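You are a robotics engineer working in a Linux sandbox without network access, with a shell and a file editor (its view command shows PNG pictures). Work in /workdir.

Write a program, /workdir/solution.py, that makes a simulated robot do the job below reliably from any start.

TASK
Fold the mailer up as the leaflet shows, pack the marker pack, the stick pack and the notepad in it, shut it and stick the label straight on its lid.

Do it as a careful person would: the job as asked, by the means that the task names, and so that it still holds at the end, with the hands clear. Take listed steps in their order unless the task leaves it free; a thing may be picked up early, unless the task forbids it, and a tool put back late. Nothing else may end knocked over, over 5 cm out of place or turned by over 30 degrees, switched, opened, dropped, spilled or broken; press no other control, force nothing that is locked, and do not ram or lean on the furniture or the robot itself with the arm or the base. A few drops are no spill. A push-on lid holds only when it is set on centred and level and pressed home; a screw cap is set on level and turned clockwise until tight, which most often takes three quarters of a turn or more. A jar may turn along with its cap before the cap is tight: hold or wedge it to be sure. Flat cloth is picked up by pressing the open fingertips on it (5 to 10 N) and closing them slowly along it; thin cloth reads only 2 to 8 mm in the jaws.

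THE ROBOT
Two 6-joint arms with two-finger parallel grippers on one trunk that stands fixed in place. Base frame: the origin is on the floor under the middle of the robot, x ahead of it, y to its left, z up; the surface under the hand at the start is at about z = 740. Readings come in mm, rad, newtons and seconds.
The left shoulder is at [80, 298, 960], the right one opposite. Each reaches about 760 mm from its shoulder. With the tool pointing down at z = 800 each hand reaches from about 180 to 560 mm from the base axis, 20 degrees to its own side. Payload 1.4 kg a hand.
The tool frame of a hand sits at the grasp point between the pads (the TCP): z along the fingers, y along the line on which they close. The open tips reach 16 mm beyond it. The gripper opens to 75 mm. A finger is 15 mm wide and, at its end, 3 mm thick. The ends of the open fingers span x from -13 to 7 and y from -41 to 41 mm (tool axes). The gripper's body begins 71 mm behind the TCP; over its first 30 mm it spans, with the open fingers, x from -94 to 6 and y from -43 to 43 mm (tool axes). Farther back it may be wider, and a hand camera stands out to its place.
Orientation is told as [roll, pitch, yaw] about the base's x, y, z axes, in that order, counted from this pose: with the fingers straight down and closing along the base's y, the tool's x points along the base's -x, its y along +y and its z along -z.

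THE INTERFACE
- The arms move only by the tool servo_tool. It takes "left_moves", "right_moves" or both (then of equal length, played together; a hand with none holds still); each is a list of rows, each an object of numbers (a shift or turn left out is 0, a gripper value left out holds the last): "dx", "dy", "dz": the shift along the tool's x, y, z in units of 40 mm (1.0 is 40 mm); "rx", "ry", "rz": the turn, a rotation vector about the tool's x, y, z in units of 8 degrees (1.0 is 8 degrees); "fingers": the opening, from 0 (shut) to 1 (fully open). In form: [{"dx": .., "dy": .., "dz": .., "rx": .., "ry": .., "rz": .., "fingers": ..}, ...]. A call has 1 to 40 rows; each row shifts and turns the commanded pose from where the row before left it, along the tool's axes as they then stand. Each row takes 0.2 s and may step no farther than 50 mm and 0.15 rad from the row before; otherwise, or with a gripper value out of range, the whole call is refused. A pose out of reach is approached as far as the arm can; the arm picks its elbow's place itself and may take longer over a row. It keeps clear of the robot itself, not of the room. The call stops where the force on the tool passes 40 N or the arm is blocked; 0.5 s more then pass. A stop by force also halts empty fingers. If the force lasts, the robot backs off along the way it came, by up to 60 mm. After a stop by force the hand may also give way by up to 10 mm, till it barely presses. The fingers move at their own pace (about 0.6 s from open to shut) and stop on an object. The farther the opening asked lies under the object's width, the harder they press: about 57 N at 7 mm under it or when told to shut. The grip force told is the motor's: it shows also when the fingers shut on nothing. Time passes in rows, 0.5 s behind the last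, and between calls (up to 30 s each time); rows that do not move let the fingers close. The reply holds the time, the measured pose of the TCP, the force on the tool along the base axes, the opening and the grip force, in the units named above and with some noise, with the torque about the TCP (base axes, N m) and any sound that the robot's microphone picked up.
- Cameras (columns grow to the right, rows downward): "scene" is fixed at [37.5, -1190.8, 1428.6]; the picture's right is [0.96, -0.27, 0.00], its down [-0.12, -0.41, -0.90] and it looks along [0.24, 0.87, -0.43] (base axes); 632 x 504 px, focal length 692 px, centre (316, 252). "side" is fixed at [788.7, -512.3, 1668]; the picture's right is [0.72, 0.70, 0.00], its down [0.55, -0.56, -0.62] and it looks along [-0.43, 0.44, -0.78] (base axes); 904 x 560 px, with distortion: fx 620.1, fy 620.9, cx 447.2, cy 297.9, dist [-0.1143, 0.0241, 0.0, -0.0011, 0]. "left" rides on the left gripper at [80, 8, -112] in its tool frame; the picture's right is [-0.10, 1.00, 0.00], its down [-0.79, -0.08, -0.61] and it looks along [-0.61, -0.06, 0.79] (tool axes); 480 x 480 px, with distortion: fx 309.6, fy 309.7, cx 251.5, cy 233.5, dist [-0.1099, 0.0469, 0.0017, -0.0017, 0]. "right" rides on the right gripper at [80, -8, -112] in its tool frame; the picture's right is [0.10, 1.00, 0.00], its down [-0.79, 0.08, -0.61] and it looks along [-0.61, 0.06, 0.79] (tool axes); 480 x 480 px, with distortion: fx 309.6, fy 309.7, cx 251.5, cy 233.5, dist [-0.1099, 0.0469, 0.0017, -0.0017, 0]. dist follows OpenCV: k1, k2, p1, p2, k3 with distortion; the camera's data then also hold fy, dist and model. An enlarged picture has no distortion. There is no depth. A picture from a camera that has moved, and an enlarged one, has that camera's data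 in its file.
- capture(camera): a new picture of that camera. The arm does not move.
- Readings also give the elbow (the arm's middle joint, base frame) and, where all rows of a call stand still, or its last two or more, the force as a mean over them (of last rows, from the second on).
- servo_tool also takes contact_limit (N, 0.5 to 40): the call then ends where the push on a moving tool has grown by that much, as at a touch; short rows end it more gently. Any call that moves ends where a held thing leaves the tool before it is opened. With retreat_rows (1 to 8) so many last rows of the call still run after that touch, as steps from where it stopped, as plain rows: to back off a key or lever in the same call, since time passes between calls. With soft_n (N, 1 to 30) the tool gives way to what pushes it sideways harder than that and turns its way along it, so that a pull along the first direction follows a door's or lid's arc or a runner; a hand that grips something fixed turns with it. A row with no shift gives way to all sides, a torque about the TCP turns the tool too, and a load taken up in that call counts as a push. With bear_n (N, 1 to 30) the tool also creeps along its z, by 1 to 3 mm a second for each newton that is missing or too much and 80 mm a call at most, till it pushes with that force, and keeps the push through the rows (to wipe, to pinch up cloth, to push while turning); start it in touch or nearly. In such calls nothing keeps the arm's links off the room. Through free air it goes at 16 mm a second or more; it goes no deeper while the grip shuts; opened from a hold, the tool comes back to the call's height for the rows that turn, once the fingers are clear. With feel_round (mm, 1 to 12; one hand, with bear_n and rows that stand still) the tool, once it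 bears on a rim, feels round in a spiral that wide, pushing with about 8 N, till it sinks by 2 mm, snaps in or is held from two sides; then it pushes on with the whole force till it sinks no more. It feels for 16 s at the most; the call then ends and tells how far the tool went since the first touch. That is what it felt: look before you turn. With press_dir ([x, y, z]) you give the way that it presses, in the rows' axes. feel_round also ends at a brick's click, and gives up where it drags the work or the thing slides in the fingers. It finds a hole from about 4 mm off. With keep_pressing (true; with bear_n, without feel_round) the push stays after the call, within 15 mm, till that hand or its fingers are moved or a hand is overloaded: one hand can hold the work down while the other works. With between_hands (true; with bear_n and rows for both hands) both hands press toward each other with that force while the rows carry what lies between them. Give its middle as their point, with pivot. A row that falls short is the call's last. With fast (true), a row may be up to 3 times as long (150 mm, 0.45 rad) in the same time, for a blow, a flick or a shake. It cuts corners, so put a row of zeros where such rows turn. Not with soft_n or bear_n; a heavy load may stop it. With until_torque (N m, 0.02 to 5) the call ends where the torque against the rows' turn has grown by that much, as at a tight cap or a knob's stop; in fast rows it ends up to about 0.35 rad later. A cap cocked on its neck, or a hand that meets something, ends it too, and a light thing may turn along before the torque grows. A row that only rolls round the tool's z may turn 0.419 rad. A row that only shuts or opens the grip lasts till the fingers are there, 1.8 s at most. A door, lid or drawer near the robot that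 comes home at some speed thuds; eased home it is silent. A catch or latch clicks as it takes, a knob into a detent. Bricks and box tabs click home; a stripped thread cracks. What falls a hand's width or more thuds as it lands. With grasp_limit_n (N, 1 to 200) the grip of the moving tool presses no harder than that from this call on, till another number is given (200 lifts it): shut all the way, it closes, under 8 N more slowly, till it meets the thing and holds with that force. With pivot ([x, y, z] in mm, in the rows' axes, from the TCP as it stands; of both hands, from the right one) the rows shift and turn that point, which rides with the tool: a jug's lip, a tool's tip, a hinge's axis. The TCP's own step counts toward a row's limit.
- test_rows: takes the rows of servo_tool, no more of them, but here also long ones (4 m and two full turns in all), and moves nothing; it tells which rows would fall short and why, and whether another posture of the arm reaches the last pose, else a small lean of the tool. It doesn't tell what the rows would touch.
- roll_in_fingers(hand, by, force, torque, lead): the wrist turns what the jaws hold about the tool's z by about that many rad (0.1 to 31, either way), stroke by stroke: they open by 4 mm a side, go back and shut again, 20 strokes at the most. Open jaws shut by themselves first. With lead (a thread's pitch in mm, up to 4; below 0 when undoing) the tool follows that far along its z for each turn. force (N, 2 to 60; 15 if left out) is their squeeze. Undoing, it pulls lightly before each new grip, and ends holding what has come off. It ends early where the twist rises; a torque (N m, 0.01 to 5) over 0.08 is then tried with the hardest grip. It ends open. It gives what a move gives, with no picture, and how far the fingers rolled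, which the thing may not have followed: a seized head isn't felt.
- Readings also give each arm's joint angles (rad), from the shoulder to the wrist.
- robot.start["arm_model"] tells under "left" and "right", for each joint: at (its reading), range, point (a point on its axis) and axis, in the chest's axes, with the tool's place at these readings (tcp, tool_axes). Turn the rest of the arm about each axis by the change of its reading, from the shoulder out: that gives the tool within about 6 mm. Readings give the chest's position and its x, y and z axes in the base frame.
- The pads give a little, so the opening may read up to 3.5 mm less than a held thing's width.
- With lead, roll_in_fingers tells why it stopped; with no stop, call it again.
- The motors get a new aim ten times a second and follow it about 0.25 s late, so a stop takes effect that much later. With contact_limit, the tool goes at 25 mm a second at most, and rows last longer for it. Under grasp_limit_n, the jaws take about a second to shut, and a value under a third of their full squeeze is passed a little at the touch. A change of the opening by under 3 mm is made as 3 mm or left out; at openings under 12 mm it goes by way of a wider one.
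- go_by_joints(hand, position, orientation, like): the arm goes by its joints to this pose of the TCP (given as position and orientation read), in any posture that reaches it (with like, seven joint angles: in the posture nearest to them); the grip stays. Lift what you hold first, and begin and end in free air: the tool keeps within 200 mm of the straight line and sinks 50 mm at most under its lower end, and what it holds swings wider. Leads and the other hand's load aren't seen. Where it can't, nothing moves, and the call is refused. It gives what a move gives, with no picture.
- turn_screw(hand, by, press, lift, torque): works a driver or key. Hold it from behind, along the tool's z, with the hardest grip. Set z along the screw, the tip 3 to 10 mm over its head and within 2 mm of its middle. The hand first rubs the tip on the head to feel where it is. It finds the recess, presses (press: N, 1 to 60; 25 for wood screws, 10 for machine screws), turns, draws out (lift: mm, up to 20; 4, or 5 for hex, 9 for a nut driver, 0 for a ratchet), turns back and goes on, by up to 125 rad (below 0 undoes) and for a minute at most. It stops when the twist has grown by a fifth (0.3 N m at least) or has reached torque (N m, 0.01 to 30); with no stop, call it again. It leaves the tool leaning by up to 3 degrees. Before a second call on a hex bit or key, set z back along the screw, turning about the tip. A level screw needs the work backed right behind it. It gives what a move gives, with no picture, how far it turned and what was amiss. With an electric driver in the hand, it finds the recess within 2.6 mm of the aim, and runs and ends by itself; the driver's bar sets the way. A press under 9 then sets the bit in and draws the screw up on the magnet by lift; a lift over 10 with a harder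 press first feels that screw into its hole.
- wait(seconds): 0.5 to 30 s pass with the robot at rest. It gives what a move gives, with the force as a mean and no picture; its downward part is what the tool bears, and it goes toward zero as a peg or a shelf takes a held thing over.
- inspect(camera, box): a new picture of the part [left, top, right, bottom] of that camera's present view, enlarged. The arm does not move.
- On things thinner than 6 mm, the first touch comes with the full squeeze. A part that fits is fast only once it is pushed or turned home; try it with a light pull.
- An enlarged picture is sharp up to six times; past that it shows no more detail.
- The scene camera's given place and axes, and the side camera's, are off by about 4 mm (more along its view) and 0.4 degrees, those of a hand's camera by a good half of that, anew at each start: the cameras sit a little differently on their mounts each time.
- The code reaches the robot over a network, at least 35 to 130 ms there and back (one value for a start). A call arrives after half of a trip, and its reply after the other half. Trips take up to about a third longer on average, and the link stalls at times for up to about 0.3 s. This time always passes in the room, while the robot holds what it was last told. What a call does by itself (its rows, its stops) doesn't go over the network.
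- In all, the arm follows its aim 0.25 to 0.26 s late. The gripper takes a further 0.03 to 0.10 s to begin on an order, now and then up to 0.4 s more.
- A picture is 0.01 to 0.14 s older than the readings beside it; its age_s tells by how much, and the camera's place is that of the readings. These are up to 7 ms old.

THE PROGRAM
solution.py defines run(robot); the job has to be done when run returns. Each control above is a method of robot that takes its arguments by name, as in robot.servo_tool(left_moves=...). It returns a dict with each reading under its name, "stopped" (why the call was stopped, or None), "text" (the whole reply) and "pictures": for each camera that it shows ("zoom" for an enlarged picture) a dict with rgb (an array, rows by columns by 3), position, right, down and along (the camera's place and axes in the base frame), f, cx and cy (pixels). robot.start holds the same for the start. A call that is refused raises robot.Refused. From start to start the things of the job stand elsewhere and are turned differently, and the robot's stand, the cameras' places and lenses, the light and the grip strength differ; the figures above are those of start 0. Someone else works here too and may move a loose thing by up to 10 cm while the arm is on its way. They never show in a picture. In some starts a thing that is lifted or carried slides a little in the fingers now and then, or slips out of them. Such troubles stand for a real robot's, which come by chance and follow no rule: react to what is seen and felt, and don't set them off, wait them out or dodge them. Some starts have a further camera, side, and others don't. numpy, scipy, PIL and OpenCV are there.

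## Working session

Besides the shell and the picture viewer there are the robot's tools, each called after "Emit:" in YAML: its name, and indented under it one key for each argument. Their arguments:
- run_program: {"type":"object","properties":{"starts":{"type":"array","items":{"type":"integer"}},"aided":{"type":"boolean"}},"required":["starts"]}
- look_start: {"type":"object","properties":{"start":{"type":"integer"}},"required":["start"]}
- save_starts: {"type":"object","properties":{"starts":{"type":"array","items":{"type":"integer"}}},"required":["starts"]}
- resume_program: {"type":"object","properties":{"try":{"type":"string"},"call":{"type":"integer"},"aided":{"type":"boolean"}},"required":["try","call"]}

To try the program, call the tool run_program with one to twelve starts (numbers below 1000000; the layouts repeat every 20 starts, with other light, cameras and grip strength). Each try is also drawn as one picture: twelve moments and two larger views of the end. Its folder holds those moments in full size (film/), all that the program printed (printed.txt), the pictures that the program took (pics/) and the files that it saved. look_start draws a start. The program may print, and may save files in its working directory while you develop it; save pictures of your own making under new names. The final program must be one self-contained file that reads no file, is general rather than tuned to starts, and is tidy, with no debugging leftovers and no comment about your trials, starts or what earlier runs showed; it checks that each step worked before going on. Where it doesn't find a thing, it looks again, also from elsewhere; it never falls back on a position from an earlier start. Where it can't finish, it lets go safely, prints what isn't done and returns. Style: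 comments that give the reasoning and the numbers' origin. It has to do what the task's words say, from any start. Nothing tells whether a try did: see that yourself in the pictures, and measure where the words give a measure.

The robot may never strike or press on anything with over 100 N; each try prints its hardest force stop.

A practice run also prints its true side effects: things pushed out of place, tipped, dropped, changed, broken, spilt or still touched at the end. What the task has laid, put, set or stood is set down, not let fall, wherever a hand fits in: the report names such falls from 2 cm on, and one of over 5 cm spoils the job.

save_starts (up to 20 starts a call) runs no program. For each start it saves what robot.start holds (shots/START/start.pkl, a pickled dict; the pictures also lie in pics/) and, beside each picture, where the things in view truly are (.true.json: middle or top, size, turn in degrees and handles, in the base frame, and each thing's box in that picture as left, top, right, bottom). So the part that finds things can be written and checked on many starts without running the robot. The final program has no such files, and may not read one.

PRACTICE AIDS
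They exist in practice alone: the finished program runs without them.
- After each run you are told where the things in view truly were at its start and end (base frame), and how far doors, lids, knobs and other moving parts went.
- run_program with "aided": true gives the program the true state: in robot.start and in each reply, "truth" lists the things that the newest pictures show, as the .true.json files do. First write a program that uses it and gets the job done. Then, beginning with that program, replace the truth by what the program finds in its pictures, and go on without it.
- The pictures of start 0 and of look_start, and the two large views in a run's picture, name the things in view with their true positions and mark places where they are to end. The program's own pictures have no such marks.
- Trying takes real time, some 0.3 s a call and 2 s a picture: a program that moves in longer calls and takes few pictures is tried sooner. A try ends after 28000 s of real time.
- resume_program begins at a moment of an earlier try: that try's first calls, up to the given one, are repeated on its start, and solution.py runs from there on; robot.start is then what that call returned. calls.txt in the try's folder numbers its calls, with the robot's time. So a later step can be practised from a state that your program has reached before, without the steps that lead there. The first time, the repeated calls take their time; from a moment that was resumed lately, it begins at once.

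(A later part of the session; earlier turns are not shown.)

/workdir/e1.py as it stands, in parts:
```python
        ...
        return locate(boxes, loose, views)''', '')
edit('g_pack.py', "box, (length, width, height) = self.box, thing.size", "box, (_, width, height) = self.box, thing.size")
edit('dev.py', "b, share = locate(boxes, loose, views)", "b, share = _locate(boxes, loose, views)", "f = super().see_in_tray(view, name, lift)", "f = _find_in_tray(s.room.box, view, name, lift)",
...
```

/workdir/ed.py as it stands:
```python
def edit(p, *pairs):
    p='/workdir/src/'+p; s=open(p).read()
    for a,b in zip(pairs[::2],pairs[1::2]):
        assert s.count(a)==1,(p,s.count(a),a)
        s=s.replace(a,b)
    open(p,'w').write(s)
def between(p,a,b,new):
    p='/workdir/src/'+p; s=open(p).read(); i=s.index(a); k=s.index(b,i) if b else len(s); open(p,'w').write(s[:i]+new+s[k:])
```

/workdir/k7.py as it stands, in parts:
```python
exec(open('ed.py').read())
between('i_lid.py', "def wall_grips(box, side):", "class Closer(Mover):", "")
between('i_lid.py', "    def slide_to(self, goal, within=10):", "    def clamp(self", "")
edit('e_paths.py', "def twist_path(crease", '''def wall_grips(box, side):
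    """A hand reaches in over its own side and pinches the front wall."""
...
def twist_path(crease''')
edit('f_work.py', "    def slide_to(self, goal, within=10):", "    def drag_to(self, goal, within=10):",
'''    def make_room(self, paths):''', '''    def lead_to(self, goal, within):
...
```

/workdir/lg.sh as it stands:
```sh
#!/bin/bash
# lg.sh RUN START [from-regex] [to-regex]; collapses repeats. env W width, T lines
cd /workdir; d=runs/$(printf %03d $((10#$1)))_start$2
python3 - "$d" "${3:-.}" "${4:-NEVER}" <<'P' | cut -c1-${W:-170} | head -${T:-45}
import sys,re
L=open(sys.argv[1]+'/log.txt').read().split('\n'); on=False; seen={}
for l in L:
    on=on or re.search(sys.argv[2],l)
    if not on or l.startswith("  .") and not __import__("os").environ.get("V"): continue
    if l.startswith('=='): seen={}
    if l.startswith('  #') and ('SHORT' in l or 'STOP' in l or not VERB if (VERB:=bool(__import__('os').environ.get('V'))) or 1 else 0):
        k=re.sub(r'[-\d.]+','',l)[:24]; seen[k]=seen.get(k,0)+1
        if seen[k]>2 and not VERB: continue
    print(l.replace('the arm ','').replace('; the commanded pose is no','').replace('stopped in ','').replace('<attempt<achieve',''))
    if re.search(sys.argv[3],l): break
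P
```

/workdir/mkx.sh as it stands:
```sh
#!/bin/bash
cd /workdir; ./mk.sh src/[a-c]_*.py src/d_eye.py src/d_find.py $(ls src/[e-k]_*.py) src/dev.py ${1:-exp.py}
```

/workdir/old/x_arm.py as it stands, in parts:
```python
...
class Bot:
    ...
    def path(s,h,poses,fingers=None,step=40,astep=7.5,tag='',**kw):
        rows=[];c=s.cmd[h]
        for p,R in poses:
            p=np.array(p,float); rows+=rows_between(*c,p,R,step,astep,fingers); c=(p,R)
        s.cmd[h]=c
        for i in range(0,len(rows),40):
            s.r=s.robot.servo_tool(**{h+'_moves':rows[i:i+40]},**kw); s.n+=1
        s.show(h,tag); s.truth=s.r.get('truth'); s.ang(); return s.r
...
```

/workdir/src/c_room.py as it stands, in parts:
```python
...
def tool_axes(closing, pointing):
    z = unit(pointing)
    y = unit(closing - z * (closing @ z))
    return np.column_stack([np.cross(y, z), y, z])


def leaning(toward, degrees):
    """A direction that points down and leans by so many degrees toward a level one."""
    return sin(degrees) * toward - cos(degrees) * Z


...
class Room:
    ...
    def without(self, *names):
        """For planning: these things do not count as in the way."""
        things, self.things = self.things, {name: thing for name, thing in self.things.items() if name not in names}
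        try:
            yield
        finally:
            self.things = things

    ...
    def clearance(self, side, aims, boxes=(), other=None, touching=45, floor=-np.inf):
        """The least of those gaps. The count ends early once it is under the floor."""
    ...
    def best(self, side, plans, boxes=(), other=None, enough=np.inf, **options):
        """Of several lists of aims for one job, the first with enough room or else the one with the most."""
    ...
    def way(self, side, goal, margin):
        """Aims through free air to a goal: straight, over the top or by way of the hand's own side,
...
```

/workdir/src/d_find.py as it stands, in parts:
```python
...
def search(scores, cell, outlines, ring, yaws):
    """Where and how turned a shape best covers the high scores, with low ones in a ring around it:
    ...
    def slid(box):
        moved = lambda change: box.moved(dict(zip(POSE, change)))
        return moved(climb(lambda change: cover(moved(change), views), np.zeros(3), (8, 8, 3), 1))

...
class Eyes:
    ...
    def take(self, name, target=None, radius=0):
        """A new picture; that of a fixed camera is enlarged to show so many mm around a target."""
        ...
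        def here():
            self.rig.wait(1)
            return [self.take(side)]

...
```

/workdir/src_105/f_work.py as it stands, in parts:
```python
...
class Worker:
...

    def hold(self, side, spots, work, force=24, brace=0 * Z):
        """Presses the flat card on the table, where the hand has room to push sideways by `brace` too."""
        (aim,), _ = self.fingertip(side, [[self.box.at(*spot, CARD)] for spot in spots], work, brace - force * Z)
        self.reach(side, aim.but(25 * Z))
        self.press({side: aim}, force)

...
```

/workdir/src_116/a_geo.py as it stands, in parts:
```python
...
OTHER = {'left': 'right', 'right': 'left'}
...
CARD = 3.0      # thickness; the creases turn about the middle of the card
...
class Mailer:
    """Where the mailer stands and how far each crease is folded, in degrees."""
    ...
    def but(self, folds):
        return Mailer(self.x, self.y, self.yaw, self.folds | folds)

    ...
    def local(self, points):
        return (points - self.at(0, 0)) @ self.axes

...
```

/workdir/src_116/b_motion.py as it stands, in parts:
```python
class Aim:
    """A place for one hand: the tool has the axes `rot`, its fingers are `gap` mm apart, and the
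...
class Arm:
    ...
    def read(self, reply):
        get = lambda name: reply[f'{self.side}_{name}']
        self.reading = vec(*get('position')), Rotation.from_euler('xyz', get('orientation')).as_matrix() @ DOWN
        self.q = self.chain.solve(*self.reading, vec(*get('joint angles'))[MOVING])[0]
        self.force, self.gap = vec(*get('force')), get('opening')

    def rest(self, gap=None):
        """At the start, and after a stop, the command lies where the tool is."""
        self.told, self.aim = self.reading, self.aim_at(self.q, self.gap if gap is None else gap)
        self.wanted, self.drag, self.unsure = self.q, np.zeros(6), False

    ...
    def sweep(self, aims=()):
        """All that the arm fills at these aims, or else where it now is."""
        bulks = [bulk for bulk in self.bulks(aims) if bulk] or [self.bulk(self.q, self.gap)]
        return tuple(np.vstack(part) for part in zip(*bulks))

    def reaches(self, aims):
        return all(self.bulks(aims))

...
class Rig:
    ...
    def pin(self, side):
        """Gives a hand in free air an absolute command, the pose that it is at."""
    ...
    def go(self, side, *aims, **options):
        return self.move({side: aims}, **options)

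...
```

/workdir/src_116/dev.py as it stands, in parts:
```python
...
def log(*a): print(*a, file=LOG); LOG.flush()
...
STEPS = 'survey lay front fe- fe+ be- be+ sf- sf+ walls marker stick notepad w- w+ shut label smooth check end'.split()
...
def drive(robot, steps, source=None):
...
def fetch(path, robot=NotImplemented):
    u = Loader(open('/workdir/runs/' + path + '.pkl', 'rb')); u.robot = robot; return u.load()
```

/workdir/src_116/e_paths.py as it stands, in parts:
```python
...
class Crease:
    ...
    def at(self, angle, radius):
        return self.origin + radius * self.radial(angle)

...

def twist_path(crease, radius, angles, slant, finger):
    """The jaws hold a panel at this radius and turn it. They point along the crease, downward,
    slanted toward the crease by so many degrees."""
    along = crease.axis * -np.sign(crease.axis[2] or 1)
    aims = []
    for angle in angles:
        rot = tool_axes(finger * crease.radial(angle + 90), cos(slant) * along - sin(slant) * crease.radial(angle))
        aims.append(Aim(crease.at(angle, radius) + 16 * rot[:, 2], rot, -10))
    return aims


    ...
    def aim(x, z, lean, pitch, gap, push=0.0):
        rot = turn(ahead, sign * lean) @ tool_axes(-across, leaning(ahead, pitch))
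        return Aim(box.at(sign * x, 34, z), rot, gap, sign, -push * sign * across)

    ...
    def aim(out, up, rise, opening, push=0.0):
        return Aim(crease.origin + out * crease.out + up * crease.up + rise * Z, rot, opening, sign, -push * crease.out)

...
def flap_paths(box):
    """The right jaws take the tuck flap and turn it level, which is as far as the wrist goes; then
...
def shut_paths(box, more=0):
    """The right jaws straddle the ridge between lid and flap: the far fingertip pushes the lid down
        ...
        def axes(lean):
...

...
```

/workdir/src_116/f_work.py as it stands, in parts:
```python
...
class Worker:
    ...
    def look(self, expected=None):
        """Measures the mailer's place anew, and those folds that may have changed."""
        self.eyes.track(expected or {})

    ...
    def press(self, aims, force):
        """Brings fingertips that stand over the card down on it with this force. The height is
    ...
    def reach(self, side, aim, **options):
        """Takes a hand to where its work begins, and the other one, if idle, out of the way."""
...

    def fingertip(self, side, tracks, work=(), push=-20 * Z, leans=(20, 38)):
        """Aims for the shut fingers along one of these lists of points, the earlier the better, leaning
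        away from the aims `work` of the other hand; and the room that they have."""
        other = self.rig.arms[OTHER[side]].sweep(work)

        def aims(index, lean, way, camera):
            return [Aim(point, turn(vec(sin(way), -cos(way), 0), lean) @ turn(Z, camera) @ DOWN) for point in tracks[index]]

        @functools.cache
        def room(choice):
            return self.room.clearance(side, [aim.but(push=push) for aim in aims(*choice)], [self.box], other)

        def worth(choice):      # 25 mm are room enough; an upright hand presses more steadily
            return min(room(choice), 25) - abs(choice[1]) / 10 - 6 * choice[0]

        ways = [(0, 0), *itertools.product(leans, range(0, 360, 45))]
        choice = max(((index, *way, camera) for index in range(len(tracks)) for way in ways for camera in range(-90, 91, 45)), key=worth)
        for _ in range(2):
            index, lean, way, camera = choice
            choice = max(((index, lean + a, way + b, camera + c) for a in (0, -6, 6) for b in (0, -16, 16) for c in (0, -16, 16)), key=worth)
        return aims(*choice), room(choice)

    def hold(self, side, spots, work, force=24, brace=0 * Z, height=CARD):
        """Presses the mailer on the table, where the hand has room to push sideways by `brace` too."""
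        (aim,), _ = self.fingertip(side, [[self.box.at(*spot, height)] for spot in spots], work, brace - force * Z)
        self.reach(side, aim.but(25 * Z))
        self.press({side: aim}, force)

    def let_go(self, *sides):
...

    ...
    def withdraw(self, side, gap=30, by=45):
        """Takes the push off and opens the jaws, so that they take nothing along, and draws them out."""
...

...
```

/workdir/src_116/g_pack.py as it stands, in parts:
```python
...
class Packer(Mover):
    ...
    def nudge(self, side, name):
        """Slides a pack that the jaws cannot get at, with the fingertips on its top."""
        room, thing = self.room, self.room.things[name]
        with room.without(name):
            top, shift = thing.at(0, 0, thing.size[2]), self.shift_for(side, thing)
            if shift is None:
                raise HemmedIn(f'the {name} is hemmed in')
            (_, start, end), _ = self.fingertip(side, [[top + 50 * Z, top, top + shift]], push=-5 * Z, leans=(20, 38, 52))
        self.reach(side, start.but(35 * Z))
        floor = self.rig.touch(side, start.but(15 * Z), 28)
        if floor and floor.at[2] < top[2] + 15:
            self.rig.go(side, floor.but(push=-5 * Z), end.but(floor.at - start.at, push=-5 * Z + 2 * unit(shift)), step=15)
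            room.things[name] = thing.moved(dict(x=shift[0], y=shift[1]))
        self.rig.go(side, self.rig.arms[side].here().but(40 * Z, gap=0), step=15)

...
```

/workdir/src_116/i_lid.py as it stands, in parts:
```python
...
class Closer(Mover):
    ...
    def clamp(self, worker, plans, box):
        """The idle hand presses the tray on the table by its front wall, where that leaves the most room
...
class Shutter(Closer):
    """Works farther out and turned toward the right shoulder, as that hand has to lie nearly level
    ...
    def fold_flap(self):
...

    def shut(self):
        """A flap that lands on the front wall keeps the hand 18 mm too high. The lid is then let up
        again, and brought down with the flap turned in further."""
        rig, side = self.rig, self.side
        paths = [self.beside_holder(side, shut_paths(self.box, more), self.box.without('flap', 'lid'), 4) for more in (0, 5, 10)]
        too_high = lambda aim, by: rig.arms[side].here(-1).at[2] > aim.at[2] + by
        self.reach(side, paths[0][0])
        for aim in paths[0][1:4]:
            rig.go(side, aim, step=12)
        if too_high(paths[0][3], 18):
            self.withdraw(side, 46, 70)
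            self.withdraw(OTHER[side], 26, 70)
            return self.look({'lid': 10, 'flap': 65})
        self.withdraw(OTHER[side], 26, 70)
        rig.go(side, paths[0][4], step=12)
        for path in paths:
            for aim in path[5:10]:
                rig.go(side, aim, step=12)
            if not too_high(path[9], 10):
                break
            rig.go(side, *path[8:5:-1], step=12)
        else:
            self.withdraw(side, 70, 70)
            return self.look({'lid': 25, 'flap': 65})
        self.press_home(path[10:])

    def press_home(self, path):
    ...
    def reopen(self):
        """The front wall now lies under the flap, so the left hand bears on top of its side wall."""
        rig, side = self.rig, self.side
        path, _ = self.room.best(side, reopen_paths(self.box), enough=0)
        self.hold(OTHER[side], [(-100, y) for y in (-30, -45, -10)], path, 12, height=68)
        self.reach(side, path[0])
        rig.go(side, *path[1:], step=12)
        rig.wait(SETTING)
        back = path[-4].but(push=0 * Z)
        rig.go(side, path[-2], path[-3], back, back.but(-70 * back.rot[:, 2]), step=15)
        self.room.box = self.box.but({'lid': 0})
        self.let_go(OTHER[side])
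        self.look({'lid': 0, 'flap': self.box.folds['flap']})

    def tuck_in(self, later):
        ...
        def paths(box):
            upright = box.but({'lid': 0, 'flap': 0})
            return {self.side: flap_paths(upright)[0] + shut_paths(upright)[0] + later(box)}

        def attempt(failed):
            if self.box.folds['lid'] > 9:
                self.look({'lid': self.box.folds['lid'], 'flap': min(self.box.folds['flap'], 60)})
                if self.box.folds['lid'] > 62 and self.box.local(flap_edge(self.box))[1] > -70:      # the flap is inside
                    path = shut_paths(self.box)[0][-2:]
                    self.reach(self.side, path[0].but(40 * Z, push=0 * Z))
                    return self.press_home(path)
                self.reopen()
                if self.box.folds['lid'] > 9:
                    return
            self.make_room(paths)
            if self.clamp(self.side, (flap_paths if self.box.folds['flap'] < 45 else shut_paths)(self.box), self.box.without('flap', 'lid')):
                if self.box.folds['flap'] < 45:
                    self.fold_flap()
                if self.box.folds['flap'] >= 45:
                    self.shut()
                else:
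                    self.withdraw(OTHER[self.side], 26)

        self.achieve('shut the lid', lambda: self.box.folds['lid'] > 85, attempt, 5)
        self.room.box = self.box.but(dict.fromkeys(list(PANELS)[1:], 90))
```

```bash
cd /workdir && cat > shutstat.py <<'E'
import re,glob,sys,numpy as np
for f in sorted(sum([glob.glob(f'runs/{n}_*/log.txt') for n in sys.argv[1:]],[])):
    st={}; seq=[]; on=False
    for l in open(f):
        if '== shut' in l: break
        m=re.search(r'> (.*)',l)
        if m:
            for k,v in re.findall(r'(lid|flap|at)=(\S+)',m[1]): st[k]=eval(v)
        if re.search(r'#\d+ shut r',l):
            e=re.search(r'e\(([-\d,]+)\)',l)[1]
            seq.append((st.get('lid',0),st.get('flap',0),st.get('at'),e))
    if not seq: continue
    s=[x for x in seq if 12<x[0]<76]
    if not s: continue
    lid=[x[0] for x in s]; fl=[x[1] for x in s]
    a0,a1=s[0][2],s[-1][2]
    print(f[5:17],f'@62:{np.interp(62,lid,fl):.0f} max{max(fl)} slid({a1[0]-a0[0]},{a1[1]-a0[1]},{a1[2]-a0[2]})',' '.join(f'{x[0]}/{x[1]}' for x in s))
E
python3 shutstat.py 105 106; sed -n 79,135p src/a_geo.py
```

```text
105_start100 @62:114 max119 slid(3,-1,0) 14/116 15/118 19/119 41/116 57/115 67/114 73/105
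105_start104 @62:109 max113 slid(3,-5,0) 13/97 14/112 16/113 22/113 42/111 57/110 67/108 74/101
105_start105 @62:108 max114 slid(-2,-5,0) 18/112 20/114 26/114 46/110 62/108 71/104
105_start107 @62:115 max119 slid(2,-2,0) 14/115 15/117 19/119 41/116 57/116 68/114 74/103
105_start108 @62:111 max116 slid(1,-2,0) 14/114 14/116 20/116 42/112 56/112 68/110 74/101
105_start110 @62:119 max124 slid(-8,-6,0) 17/119 15/123 21/124 43/120 59/119 70/118
105_start111 @62:114 max116 slid(5,-2,-1) 13/114 16/113 20/116 42/112 58/114 66/114 72/102
105_start112 @62:111 max117 slid(6,-1,0) 14/114 16/116 20/117 40/114 58/112 69/109 74/101
105_start115 @62:112 max117 slid(2,-3,-1) 15/113 16/115 20/117 43/112 57/113 68/111 75/101
105_start116 @62:112 max117 slid(0,-3,-2) 14/114 15/114 18/117 42/114 57/112 67/111 74/101
105_start117 @62:112 max116 slid(3,-2,0) 14/113 16/116 20/116 41/114 57/113 67/112 74/102
105_start119 @62:115 max119 slid(-1,-4,0) 15/115 15/118 20/119 41/116 56/116 66/115 71/107
106_start121 @62:113 max117 slid(4,-1,-1) 13/115 15/116 19/117 39/116 56/114 67/112 73/102
106_start122 @62:55 max119 slid(13,1,1) 13/114 18/119 20/119 64/104 70/82 74/80 55/55
106_start123 @62:110 max115 slid(1,-4,0) 15/115 17/115 21/115 44/112 60/111 71/108
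106_start124 @62:106 max115 slid(9,-1,1) 15/115 18/115 23/115 49/108 61/106 66/105 75/101
106_start126 @62:115 max119 slid(3,-2,0) 14/114 16/116 18/119 41/115 58/115 68/114 73/104
106_start129 @62:115 max119 slid(3,0,-1) 14/116 15/118 19/119 41/118 57/115 69/114 75/102
106_start132 @62:112 max117 slid(4,-1,0) 14/114 16/114 19/117 41/113 57/113 67/111 72/102
106_start133 @62:108 max116 slid(-1,-5,0) 17/113 18/115 24/116 45/111 60/109 71/105
106_start134 @62:109 max115 slid(7,-1,0) 13/96 15/110 17/111 20/115 41/112 57/110 67/108 74/101
106_start136 @62:107 max114 slid(2,-3,-1) 15/111 17/114 21/114 42/110 58/108 68/106 74/102
106_start137 @62:113 max118 slid(3,-2,0) 14/114 16/115 19/118 41/115 57/114 68/111 73/102
106_start138 @62:109 max115 slid(6,-3,0) 15/115 17/115 21/115 45/109 61/109 72/107 75/100
def _both_halves(half):
    return half + [(-x, y) for x, y in half[::-1]]


def _panels():
    """The flat blank as measured in pictures from above: name -> (parent, point on the crease,
    crease axis, outline). The origin is the middle of the base, y points to the lid, and a
    positive angle lifts a panel off the table. A trailing + or - tells the side in x."""
    panels = {
        'base': (None, None, None, _both_halves([(103.4, -64.5), (103.4, 64)])),
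        'front': ('base', (0, -64.5), -X, _both_halves([(100.5, -64.5), (100.5, -128.8)])),
        'back': ('base', (0, 64), X, _both_halves([(100.5, 64), (100.5, 129)])),
        'lid': ('back', (0, 129), X, _both_halves([(92.5, 129), (92.5, 253.8)])),
        'flap': ('lid', (0, 253.8), X, _both_halves(
            [(87.7, 253.8), (87.7, 293), (84.3, 302.6), (77.4, 309.8), (68, 313.2)]))}
    ear = [(100.5, 67.2), (157, 67.2), (160.5, 71), (160.5, 111.5), (135, 125.2), (100.5, 127.5)]
    sides = {
        'front ear': ('front', ear[0][0], [(x, -y) for x, y in ear]),
        'back ear': ('back', ear[0][0], ear),
        'outer': ('base', 103.4, [(103.4, -65.6), (169, -65.6), (169, 65.6), (103.4, 65.6)]),
        'top': ('outer', 169, [(169, -62), (175.6, -62), (175.6, 62), (169, 62)]),
        'inner': ('top', 175.6, [(175.6, -62), (238.7, -59.5), (238.7, 59.5), (175.6, 62)]),
        'wing': ('lid', 92.5, [(92.5, 131), (103, 133.6), (117.2, 141.8), (131, 156.8),
                               (140.5, 170.7), (148.4, 185), (148.3, 228), (92.5, 247.5)])}
    for sign, mark in ((1, '+'), (-1, '-')):
        for name, (parent, crease, outline) in sides.items():
            panels[name + mark] = (parent + mark if parent in sides else parent, (sign * crease, 0),
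                                   -sign * Y, [(sign * x, y) for x, y in outline])
    return panels


PANELS = _panels()
BLANK = [panel[3] for panel in PANELS.values()]


def named(part, side):
    return part + ('+' if side > 0 else '-')


class Mailer:
    """Where the mailer stands and how far each crease is folded, in degrees."""

    worked = ()         # panels that the fingers are meant to touch

    def __init__(self, x, y, yaw, folds=None):
        self.x, self.y, self.yaw = x, y, yaw
        self.folds = dict.fromkeys(PANELS, 0.0) | (folds or {})

    def but(self, folds):
        return Mailer(self.x, self.y, self.yaw, self.folds | folds)

    def without(self, *panels):
        box = self.but({})
        box.worked = panels
        return box

    @property
```

```bash
cd /workdir && python3 - <<'E'
exec(open('ed.py').read())
edit('e_paths.py', """def twist_path(""", """def wall_rests(box):
    \"\"\"The left fingertips stand on top of their side wall, leaning out of the way of the lid.\"\"\"
    across, ahead, _ = box.axes.T
    return [Aim(box.at(-100, y, 68), tool_axes(finger * ahead, leaning(across, pitch)))
            for y, pitch in ((-30, 35), (-45, 25), (-10, 45)) for finger in (1, -1)]


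def twist_path(""")
edit('f_work.py', ", brace=0 * Z, height=CARD):", ", brace=0 * Z):", "[[self.box.at(*spot, height)]", "[[self.box.at(*spot, CARD)]")
edit('i_lid.py',
"""    def shut(self):
        \"\"\"A flap that lands on the front wall keeps the hand 18 mm too high. The lid is then let up
        again, and brought down with the flap turned in further.\"\"\"
        rig, side = self.rig, self.side
""", """    def steady(self, work):
        \"\"\"The left hand presses the tray on the table where it stays clear of the lid's whole way.\"\"\"
        side, boxes = OTHER[self.side], [self.box.but({'lid': lid}) for lid in (0, 35, 70)]
        (aim,), _ = self.room.best(side, [[aim] for aim in wall_rests(self.box)], boxes, self.rig.arms[self.side].sweep(work), 10)
        self.reach(side, aim.but(25 * Z))
        self.press({side: aim}, 18)

    def shut(self):
        \"\"\"A flap that lands on the front wall keeps the hand 18 mm too high. The lid is then let up
        again, and brought down with the flap turned in further.\"\"\"
        rig, side = self.rig, self.side
""",
"""        if too_high(paths[0][3], 18):
            self.withdraw(side, 46, 70)
            self.withdraw(OTHER[side], 26, 70)
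            return self.look({'lid': 10, 'flap': 65})
        self.withdraw(OTHER[side], 26, 70)
""", """        if too_high(paths[0][3], 18):
            self.withdraw(side, 46, 70)
            return self.look({'lid': 10, 'flap': 65})
        if self.holding[OTHER[side]].gap < 0:       # jaws on the front wall would be in the wing's way
            self.withdraw(OTHER[side], 26, 70)
""",
"""        self.press_home(path[10:])
""", """        self.let_go(*self.holding)
        self.press_home(path[10:])
""",
"""        self.hold(OTHER[side], [(-100, y) for y in (-30, -45, -10)], path, 12, height=68)
""", """        self.steady(path)
""",
"""        \"\"\"The front wall now lies under the flap, so the left hand bears on top of its side wall.\"\"\"
""", "",
"""            upright = box.but({'lid': 0, 'flap': 0})
            return {self.side: flap_paths(upright)[0] + shut_paths(upright)[0] + later(box)}
""", """            if box.folds['flap'] < 45:
                upright = box.but({'lid': 0, 'flap': 0})
                return {self.side: flap_paths(upright)[0] + shut_paths(upright)[0] + later(box)}
            return {self.side: shut_paths(box.but({'lid': box.folds['lid'] - 5}))[0] + later(box)}
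""",
"""            if self.clamp(self.side, (flap_paths if self.box.folds['flap'] < 45 else shut_paths)(self.box), self.box.without('flap', 'lid')):
                if self.box.folds['flap'] < 45:
                    self.fold_flap()
                if self.box.folds['flap'] >= 45:
                    self.shut()
                else:
                    self.withdraw(OTHER[self.side], 26)
""", """            if self.box.folds['flap'] >= 45:
                self.steady(shut_paths(self.box)[0])
                self.look({'lid': self.box.folds['lid']})
            elif self.clamp(self.side, flap_paths(self.box), self.box.without('flap', 'lid')):
                self.fold_flap()
            if self.box.folds['flap'] >= 45:
                self.shut()
            for side in list(self.holding):
                self.withdraw(side, 26)
""")
E
cat > exp.py <<'E'
def run(robot):
    def fix(rig, room, eyes):
        rig.take(robot.start); room.holding.clear(); rig.robot.n = 835; rig.limit = 990
        for side, arm in rig.arms.items():
            arm.rest(); rig.pin(side)
        room.box = Mailer(450, 20, -74, room.box.folds | {'lid': 56, 'flap': 90})
    drive(robot, [fix, 'shut'], '106_start122/cp_w+')
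E
./mkx.sh; export OMP_NUM_THREADS=1 OPENBLAS_NUM_THREADS=1; cat > k14.py <<'E'
exec(open('vis.py').read())
rig,room,eyes,spy=fetch('106_start122/cp_w+')
for pose in ((450,20,-74),(435,20,-76),(420,20,-76),(420,60,-98)):
    box=Mailer(*pose,room.box.folds|{'lid':-5,'flap':54}); room.box=box
    work=shut_paths(box)[0]; o=rig.arms['right'].sweep(work)
    print(pose,[round(room.clearance('left',[a],[box.but({'lid':l}) for l in (0,35,70)],o)) if rig.arms['left'].reaches([a]) else None for a in wall_rests(box)], room.clearance('right',shut_paths(box.but({'lid':-10}))[0]))
E
python3 k14.py
```

```text
built
(450, 20, -74) [-12, None, -11, None, -3, None] -inf
(435, 20, -76) [-12, None, -11, None, -3, None] -inf
(420, 20, -76) [-12, None, -11, None, -3, None] 87.00685339064444
(420, 60, -98) [-12, 27, -11, 20, -3, 34] 87.00682978363568
```

```bash
cd /workdir && python3 - <<'E'
exec(open('ed.py').read())
s=open('src/e_paths.py').read(); a=s.index('def wall_rests'); b=s.index('def twist_path'); open('src/e_paths.py','w').write(s[:a]+s[b:])
edit('f_work.py', "push=-20 * Z, leans=(20, 38)):", "push=-20 * Z, leans=(20, 38), later=()):",
"for aim in aims(*choice)], [self.box], other)", "for aim in aims(*choice)], [self.box, *later], other)",
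"""        away from the aims `work` of the other hand; and the room that they have.\"\"\"""",
"""        away from the aims `work` of the other hand and from the mailer as it will be `later`.\"\"\"""",
"return aims(*choice), room(choice)", "return aims(*choice)",
"(aim,), _ = self.fingertip(", "aim, = self.fingertip(")
edit('g_pack.py', "(_, start, end), _ = self.fingertip(", "_, start, end = self.fingertip(")
edit('i_lid.py', """        \"\"\"The left hand presses the tray on the table where it stays clear of the lid's whole way.\"\"\"
        side, boxes = OTHER[self.side], [self.box.but({'lid': lid}) for lid in (0, 35, 70)]
        (aim,), _ = self.room.best(side, [[aim] for aim in wall_rests(self.box)], boxes, self.rig.arms[self.side].sweep(work), 10)
""", """        \"\"\"The left fingertips press on top of their side wall, clear of the lid's whole way.\"\"\"
        side, spots = OTHER[self.side], [[self.box.at(-100, y, 68)] for y in (-30, -45, -10)]
        aim, = self.fingertip(side, spots, work, later=[self.box.but({'lid': lid}) for lid in (0, 35, 70)])
""")
E
grep -n "fingertip(" src/*.py | cut -c1-160
./mkx.sh; export OMP_NUM_THREADS=1 OPENBLAS_NUM_THREADS=1; cat > k14.py <<'E'
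exec(open('vis.py').read())
rig,room,eyes,spy=fetch('106_start122/cp_w+'); w=Shutter(rig,room,eyes)
for pose in ((435,20,-76),(420,20,-76),(420,60,-98)):
    box=Mailer(*pose,room.box.folds|{'lid':-5,'flap':54}); room.box=box
    work=shut_paths(box)[0]; o=rig.arms['right'].sweep(work); later=[box.but({'lid':l}) for l in (0,35,70)]
    a,=w.fingertip('left',[[box.at(-100,y,68)] for y in (-30,-45,-10)],work,later=later)
    print(pose,box.local(a.at),(box.axes.T@a.rot).T.round(2).tolist(),room.clearance('left',[a],later,o))
E
python3 k14.py
```

```text
src/f_work.py:52:    def fingertip(self, side, tracks, work=(), push=-20 * Z, leans=(20, 38), later=()):
src/f_work.py:76:        aim, = self.fingertip(side, [[self.box.at(*spot, CARD)] for spot in spots], work, brace - force * Z)
src/g_pack.py:54:            _, start, end = self.fingertip(side, [[top + 50 * Z, top, top + shift]], push=-5 * Z, leans=(20, 38, 52))
src/i_lid.py:81:        aim, = self.fingertip(side, spots, work, later=[self.box.but({'lid': lid}) for lid in (0, 35, 70)])
src/j_label.py:182:        (press,), space = self.fingertip(other, [[self.box.at(x, y, LID)] for x, y in ((LABEL_PLACE, 10), (0, 25), (-60, 10))], path[-1:], -1
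built
(435, 20, -76) [-100.  -30.   68.] [[0.82, -0.25, 0.51], [-0.2, -0.97, -0.15], [0.53, 0.02, -0.85]] 24.961081657462913
(420, 20, -76) [-100.  -30.   68.] [[0.82, -0.25, 0.51], [-0.2, -0.97, -0.15], [0.53, 0.02, -0.85]] 24.95394151416385
(420, 60, -98) [-100.  -30.   68.] [[0.65, -0.62, 0.44], [-0.45, -0.78, -0.44], [0.61, 0.09, -0.79]] 25.896950086359716
```

```bash
cd /workdir && python3 - <<'E'
exec(open('ed.py').read())
edit('f_work.py', "as it will be `later`.", "as it will be `later`; and their room.", "return aims(*choice)\n", "return aims(*choice), room(choice)\n", "aim, = self.fingertip(", "(aim,), _ = self.fingertip(")
edit('g_pack.py', "_, start, end = self.fingertip(", "(_, start, end), _ = self.fingertip(")
edit('i_lid.py', "aim, = self.fingertip(", "(aim,), _ = self.fingertip(")
E
./mkx.sh
```

```text
built
```

Emit:
resume_program:
  try: "106_start122"
  call: 835
  aided: true

```text
start 122: the program ran to its end; ended at 1736 s after 97 calls; force stops 0; side effects: none; picture: runs/118_start122/film.png
truly, at the start (base frame, mm): mailer middle [383.0, 50.0, 741.0], turned -91.0 degrees; marker pack middle [549.0, 373.0, 750.0], turned 176.0 degrees; mailer inside top [387.0, 50.0, 743.0], turned -91.0 degrees; stick pack middle [503.0, 534.0, 750.0], turned -147.0 degrees; notepad middle [352.0, 505.0, 749.0], turned 48.0 degrees; label middle [478.0, -359.0, 815.0], turned -59.0 degrees; label feeder middle [513.0, -338.0, 777.0], turned -59.0 degrees; mailer left front ear middle [290.0, 180.0, 741.0], turned to -0.0 degrees (shut 90.0, open 0.0); mailer left inner wall middle [386.0, 257.0, 741.0], turned to 0.0 degrees (shut 90.0, open 0.0); mailer left wall top middle [385.0, 221.0, 741.0], turned to 0.0 degrees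 (shut 90.0, open 0.0); mailer right inner wall middle [380.0, -158.0, 741.0], turned to 0.0 degrees (shut 90.0, open 0.0); mailer left outer wall middle [385.0, 186.0, 741.0], turned to 0.0 degrees (shut 90.0, open 0.0); mailer right wall top middle [380.0, -122.0, 741.0], turned to 0.0 degrees (shut 90.0, open 0.0); mailer left back ear middle [480.0, 177.0, 741.0], turned to 0.0 degrees (shut 90.0, open 0.0); mailer front wall middle [287.0, 51.0, 741.0], turned to 0.0 degrees (shut 90.0, open 0.0); mailer right front ear middle [286.0, -78.0, 741.0], turned to -0.0 degrees (shut 90.0, open 0.0)
truly, at the end (base frame, mm): mailer middle [431.0, 6.0, 741.0], turned -76.0 degrees; mailer inside top [435.0, 7.0, 743.0], turned -76.0 degrees; stick pack middle [413.0, -2.0, 753.0], turned 105.0 degrees; notepad middle [427.0, 8.0, 773.0], turned -76.0 degrees; label middle [478.0, -359.0, 815.0], turned -59.0 degrees; mailer left wall top middle [406.0, 103.0, 807.0], turned to 88.7 degrees (shut 90.0, open 0.0); mailer left outer wall middle [405.0, 106.0, 774.0], turned to 89.6 degrees (shut 90.0, open 0.0); mailer left lid wing middle [409.0, 93.0, 780.0], turned to 93.8 degrees (shut 90.0, open 0.0); mailer left inner wall middle [407.0, 99.0, 775.0], turned to 90.6 degrees (shut 90.0, open 0.0); mailer left front ear middle [372.0, 94.0, 773.0], turned to 89.7 degrees (shut 90.0, open 0.0); mailer lid middle [431.0, 6.0, 804.0], turned to 91.0 degrees (shut 90.0, open 0.0); mailer front wall middle [369.0, -10.0, 774.0], turned to 89.3 degrees (shut 90.0, open 0.0); mailer tuck flap middle [372.0, -10.0, 773.0], turned to 88.6 degrees (shut 90.0, open 0.0); mailer back wall middle [492.0, 21.0, 774.0], turned to 91.1 degrees (shut 90.0, open 0.0); mailer right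 wall top middle [456.0, -91.0, 806.0], turned to 92.3 degrees (shut 90.0, open 0.0); mailer right lid wing middle [453.0, -82.0, 780.0], turned to 94.3 degrees (shut 90.0, open 0.0)
truly, parts that move: mailer left front ear turns from 90 (shut) to 0 (open) degrees: -0 at the start, -0 to 90.1 on the way, 89.7 at the end; mailer left inner wall turns from 90 (shut) to 0 (open) degrees: 0 at the start, 0 to 90.6 on the way, 90.6 at the end; mailer left wall top turns from 90 (shut) to 0 (open) degrees: 0 at the start, 0 to 89 on the way, 88.7 at the end; mailer right inner wall turns from 90 (shut) to 0 (open) degrees: 0 at the start, 0 to 87 on the way, 87 at the end; mailer left outer wall turns from 90 (shut) to 0 (open) degrees: 0 at the start, 0 to 90.4 on the way, 89.6 at the end; mailer right wall top turns from 90 (shut) to 0 (open) degrees: 0 at the start, 0 to 92.5 on the way, 92.3 at the end; mailer left back ear turns from 90 (shut) to 0 (open) degrees: 0 at the start, 0 to 90.1 on the way, 90.1 at the end; mailer front wall turns from 90 (shut) to 0 (open) degrees: 0 at the start, 0 to 90.9 on the way, 89.3 at the end
```

```bash
cd /workdir && V=1 T=70 W=150 ./lg.sh 118 122 | grep -v "travel"
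```

```text
== x done, call 837, 1s real, cpu 0, clock 1523
 #845 look4 [450,20,-74] e(0,0)-0.4 sh0.92 lid=55+1 flap=55-1
  .#847 press l(-99,-32,68) e(1,-2,3) F(-3,-1,6) o0    > at=(451,18,-74,0)
  .#848 press l(-103,-31,65) e(-3,-1,-3) F(0,1,15) o0    > 
  .#849 press l(-102,-32,64) e(-2,-2,-3) F(-2,-1,22) o0    > 
  .#851 reopen r(4,119,221) e(-1,1,6) F(0,-4,2) o75    > back=88 lid=-28 flap=41
  .#853 reopen r(52,-42,238) e(0,-1,0) F(-1,4,1) o75    > back=89 lid=-5 flap=54
  .#854 let_go l(-102,-27,95) e(-2,3,-3) F(0,1,-2) o0    > 
 #862 look4 [451,18,-74] e(1,1)-0.5 sh0.91 lid=-5-1 flap=54+0
  .#865 pinch l(-63,-65,47) e(-1,-1,0) F(-3,-2,1) o26    > 
  .#866 pinch l(-60,-62,47) e(2,2,1) F(1,2,5) o3    > at=(455,20,-74,0) front=90 lid=-4
  .#868 lead_to l(-57,-85,47) e(1,3,0) F(-6,-4,9) o3    > at=(434,10,-74,0)
  .#869 withdraw l(-62,-62,46) e(0,2,-1) F(-1,-1,2) o26    > 
  .#870 withdraw l(-86,-65,83) e(1,-1,-1) F(3,1,-1) o26    > flap=55
 #878 look4 [434,10,-74] e(0,1)-0.2 sh0.83 
  .#881 pinch l(-61,-63,47) e(1,2,1) F(-3,-2,2) o26    > 
  .#882 pinch l(-59,-62,47) e(3,2,1) F(-1,0,-1) o3    > at=(437,12,-74,0) back=90
  .#884 lead_to l(-60,-68,47) e(1,1,0) F(-2,1,10) o3    > at=(432,9,-75,0)
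  .#885 withdraw l(-63,-64,45) e(-1,0,-1) F(1,0,2) o26    > at=(431,9,-75,0)
  .#886 withdraw l(-87,-65,83) e(1,0,-1) F(2,2,-1) o26    > 
 #894 look4 [431,9,-75] e(-1,2)-0.4 sh0.81 
  .#898 press l(-97,-33,68) e(3,-3,3) F(-1,-1,5) o0    > at=(433,7,-75,0)
  .#899 press l(-101,-34,64) e(-1,-4,-4) F(1,0,11) o0    > inner-=91
  .#900 press l(-100,-35,63) e(0,-5,-2) F(-5,0,23) o0    > 
 #905 look3 [433,7,-75] e(-1,2)-0.3 sh0.89 lid=-4-1
  .#907 shut r(20,77,207) e(0,-4,1) F(0,-1,4) o45    > lid=6 flap=83
  .#908 shut r(19,75,192) e(-1,-5,4) F(0,-3,6) o45    > lid=8 flap=107
  .#909 shut r(16,30,160) e(-4,-7,-4) F(1,-1,0) o45    > lid=32 flap=113
  .#910 shut r(19,27,150) e(-1,-6,0) F(0,-7,1) o51    > lid=28 flap=106
  .#911 shut r(18,24,136) e(-2,-6,2) F(1,-7,2) o54    > lid=34 flap=108
  .#912 shut r(19,6,120) e(-1,-10,-4) F(-1,3,2) o57    > lid=51 flap=103
  .#913 shut r(19,-5,106) e(-1,-10,-7) F(-1,2,1) o57    > lid=63
  .#914 shut r(18,-11,95) e(-2,-10,-7) F(1,2,2) o57    > lid=71
  .#915 shut r(20,-11,87) e(0,-7,-7) F(-1,0,4) o57    > lid=75 flap=100
  .#916 let_go l(-101,-30,98) e(1,1,1) F(0,0,-2) o0    > lid=78
  .#917 press_home r(23,-15,78) e(3,-8,-7) F(0,-3,3) o75    > at=(432,6,-75,0) lid=83 flap=96
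  .#918 press_home r(21,-18,66) e(1,-8,-2) F(2,-4,10) o75    > at=(431,6,-76,0) front=89 lid=91 flap=89
  .#919 bear r(22,-19,66) e(2,-9,-4) F(1,0,8) o75    > 
  .#920 bear r(23,-20,64) e(3,-10,-5) F(2,0,17) o75    > 
  .#921 bear r(23,-20,64) e(3,-10,-5) F(2,-1,15) o75    > 
  .#922 bear r(23,-20,64) e(3,-10,-5) F(3,0,15) o75    > 
  .#924 press_home r(19,-11,158) e(-1,-1,0) F(0,0,-2) o75    > 
 #932 look4 [431,6,-76] e(0,1)+0.4 sh0.90 lid=91-3
== shut done, call 932, 270s real, cpu 22, clock 1735
```

```bash
cd /workdir && cat >> shutstat.py <<'E'
    print('      ',' '.join(f'({x[3]})' for x in s if x[0]>17))
E
python3 shutstat.py 105 106 118 | paste - - | awk '{printf "%s %s ",$1,$2; for(i=NF-5;i<=NF-1;i++) printf "%s ",$i; print ""}' | sort -k2
```

```text
118_start122 @62:103 (-1,-6,0) (-2,-6,2) (-1,-10,-4) (-1,-10,-7) (-2,-10,-7) 
106_start124 @62:106 (-3,3,4) (-4,3,6) (-1,-12,-4) (0,-8,-5) (0,-4,0) 
106_start136 @62:107 74/102 (-4,4,8) (-4,-5,2) (-1,-7,-3) (0,-5,-4) 
105_start105 @62:108 (-5,-1,1) (-3,-2,0) (-6,-3,1) (-3,-11,-4) (0,-12,-9) 
106_start133 @62:108 71/105 (-2,1,4) (-5,-1,6) (-2,-9,1) (0,-11,-4) 
106_start134 @62:109 74/101 (-6,6,8) (-4,-4,2) (-1,-7,-3) (-1,-6,-3) 
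105_start104 @62:109 74/101 (-7,3,7) (-6,-6,2) (-2,-10,-3) (-2,-8,-3) 
106_start138 @62:109 75/100 (-4,3,9) (-1,-8,1) (2,-5,-4) (2,-7,-6) 
106_start123 @62:110 60/111 71/108 (-6,4,6) (-4,-5,0) (-2,-6,-6) 
105_start112 @62:111 74/101 (-2,4,6) (0,-5,2) (0,-7,-5) (2,-6,-7) 
105_start108 @62:111 74/101 (-2,5,7) (-1,-4,1) (0,-6,-2) (0,-6,-5) 
106_start132 @62:112 72/102 (-4,4,7) (-2,-6,1) (1,-5,-4) (1,-7,-5) 
105_start116 @62:112 74/101 (-4,7,7) (-2,-3,0) (0,-7,-4) (0,-6,-4) 
105_start117 @62:112 74/102 (-3,4,7) (-2,-6,2) (-1,-5,-2) (1,-6,-3) 
105_start115 @62:112 75/101 (-5,6,7) (-4,-4,1) (-1,-5,-2) (0,-5,-3) 
106_start137 @62:113 73/102 (-2,6,6) (-1,-4,0) (1,-6,-4) (3,-6,-4) 
106_start121 @62:113 73/102 (-5,6,8) (-5,-1,3) (-3,-5,-2) (-2,-5,-2) 
105_start111 @62:114 72/102 (-4,4,7) (-2,-6,1) (1,-4,-3) (2,-1,-2) 
105_start100 @62:114 73/105 (-4,8,6) (-3,-1,1) (-1,-2,-3) (0,-2,-4) 
105_start119 @62:115 71/107 (-7,7,5) (-4,-5,0) (-2,-7,-4) (-2,-5,-3) 
106_start126 @62:115 73/104 (-7,6,7) (-5,-4,1) (-3,-5,-4) (-2,-5,-5) 
105_start107 @62:115 74/103 (-6,7,6) (-4,-3,0) (-2,-5,-5) (-1,-3,-5) 
106_start129 @62:115 75/102 (-4,7,7) (-3,-3,1) (-2,-6,-3) (-2,-5,-4) 
105_start110 @62:119 59/119 70/118 (-5,4,0) (-3,-6,-5) (1,-11,-9) 
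106_start122 @62:55 (-3,-1,7) (-4,4,7) (-1,-3,1) (4,-16,-11) (3,-9,-8) 
```

```bash
cd /workdir && python3 - <<'E'
exec(open('ed.py').read())
edit('i_lid.py', """        for path in paths:
            for aim in path[5:10]:
                rig.go(side, aim, step=12)
""", """        ahead, back = self.box.axes[:, 1], 0
        for path in paths:
            for aim in path[5:10]:
                # The flap's spring pushes the soft wrist toward the robot; what goes beyond 5 mm is made up for.
                rig.go(side, aim.but(back * ahead), step=12)
                back = np.clip((arm.aim.at - arm.here(-1).at) @ ahead - 5, 0, 7)
""", """        rig, side = self.rig, self.side
        paths = [self.beside_holder""", """        rig, side, arm = self.rig, self.side, self.rig.arms[self.side]
        paths = [self.beside_holder""", "rig.arms[side].here(-1).at[2] > aim.at[2] + by", "arm.here(-1).at[2] > aim.at[2] + by")
E
cat > exp.py <<'E'
def run(robot):
    drive(robot, STEPS)
E
./mkx.sh
```

```text
built
```

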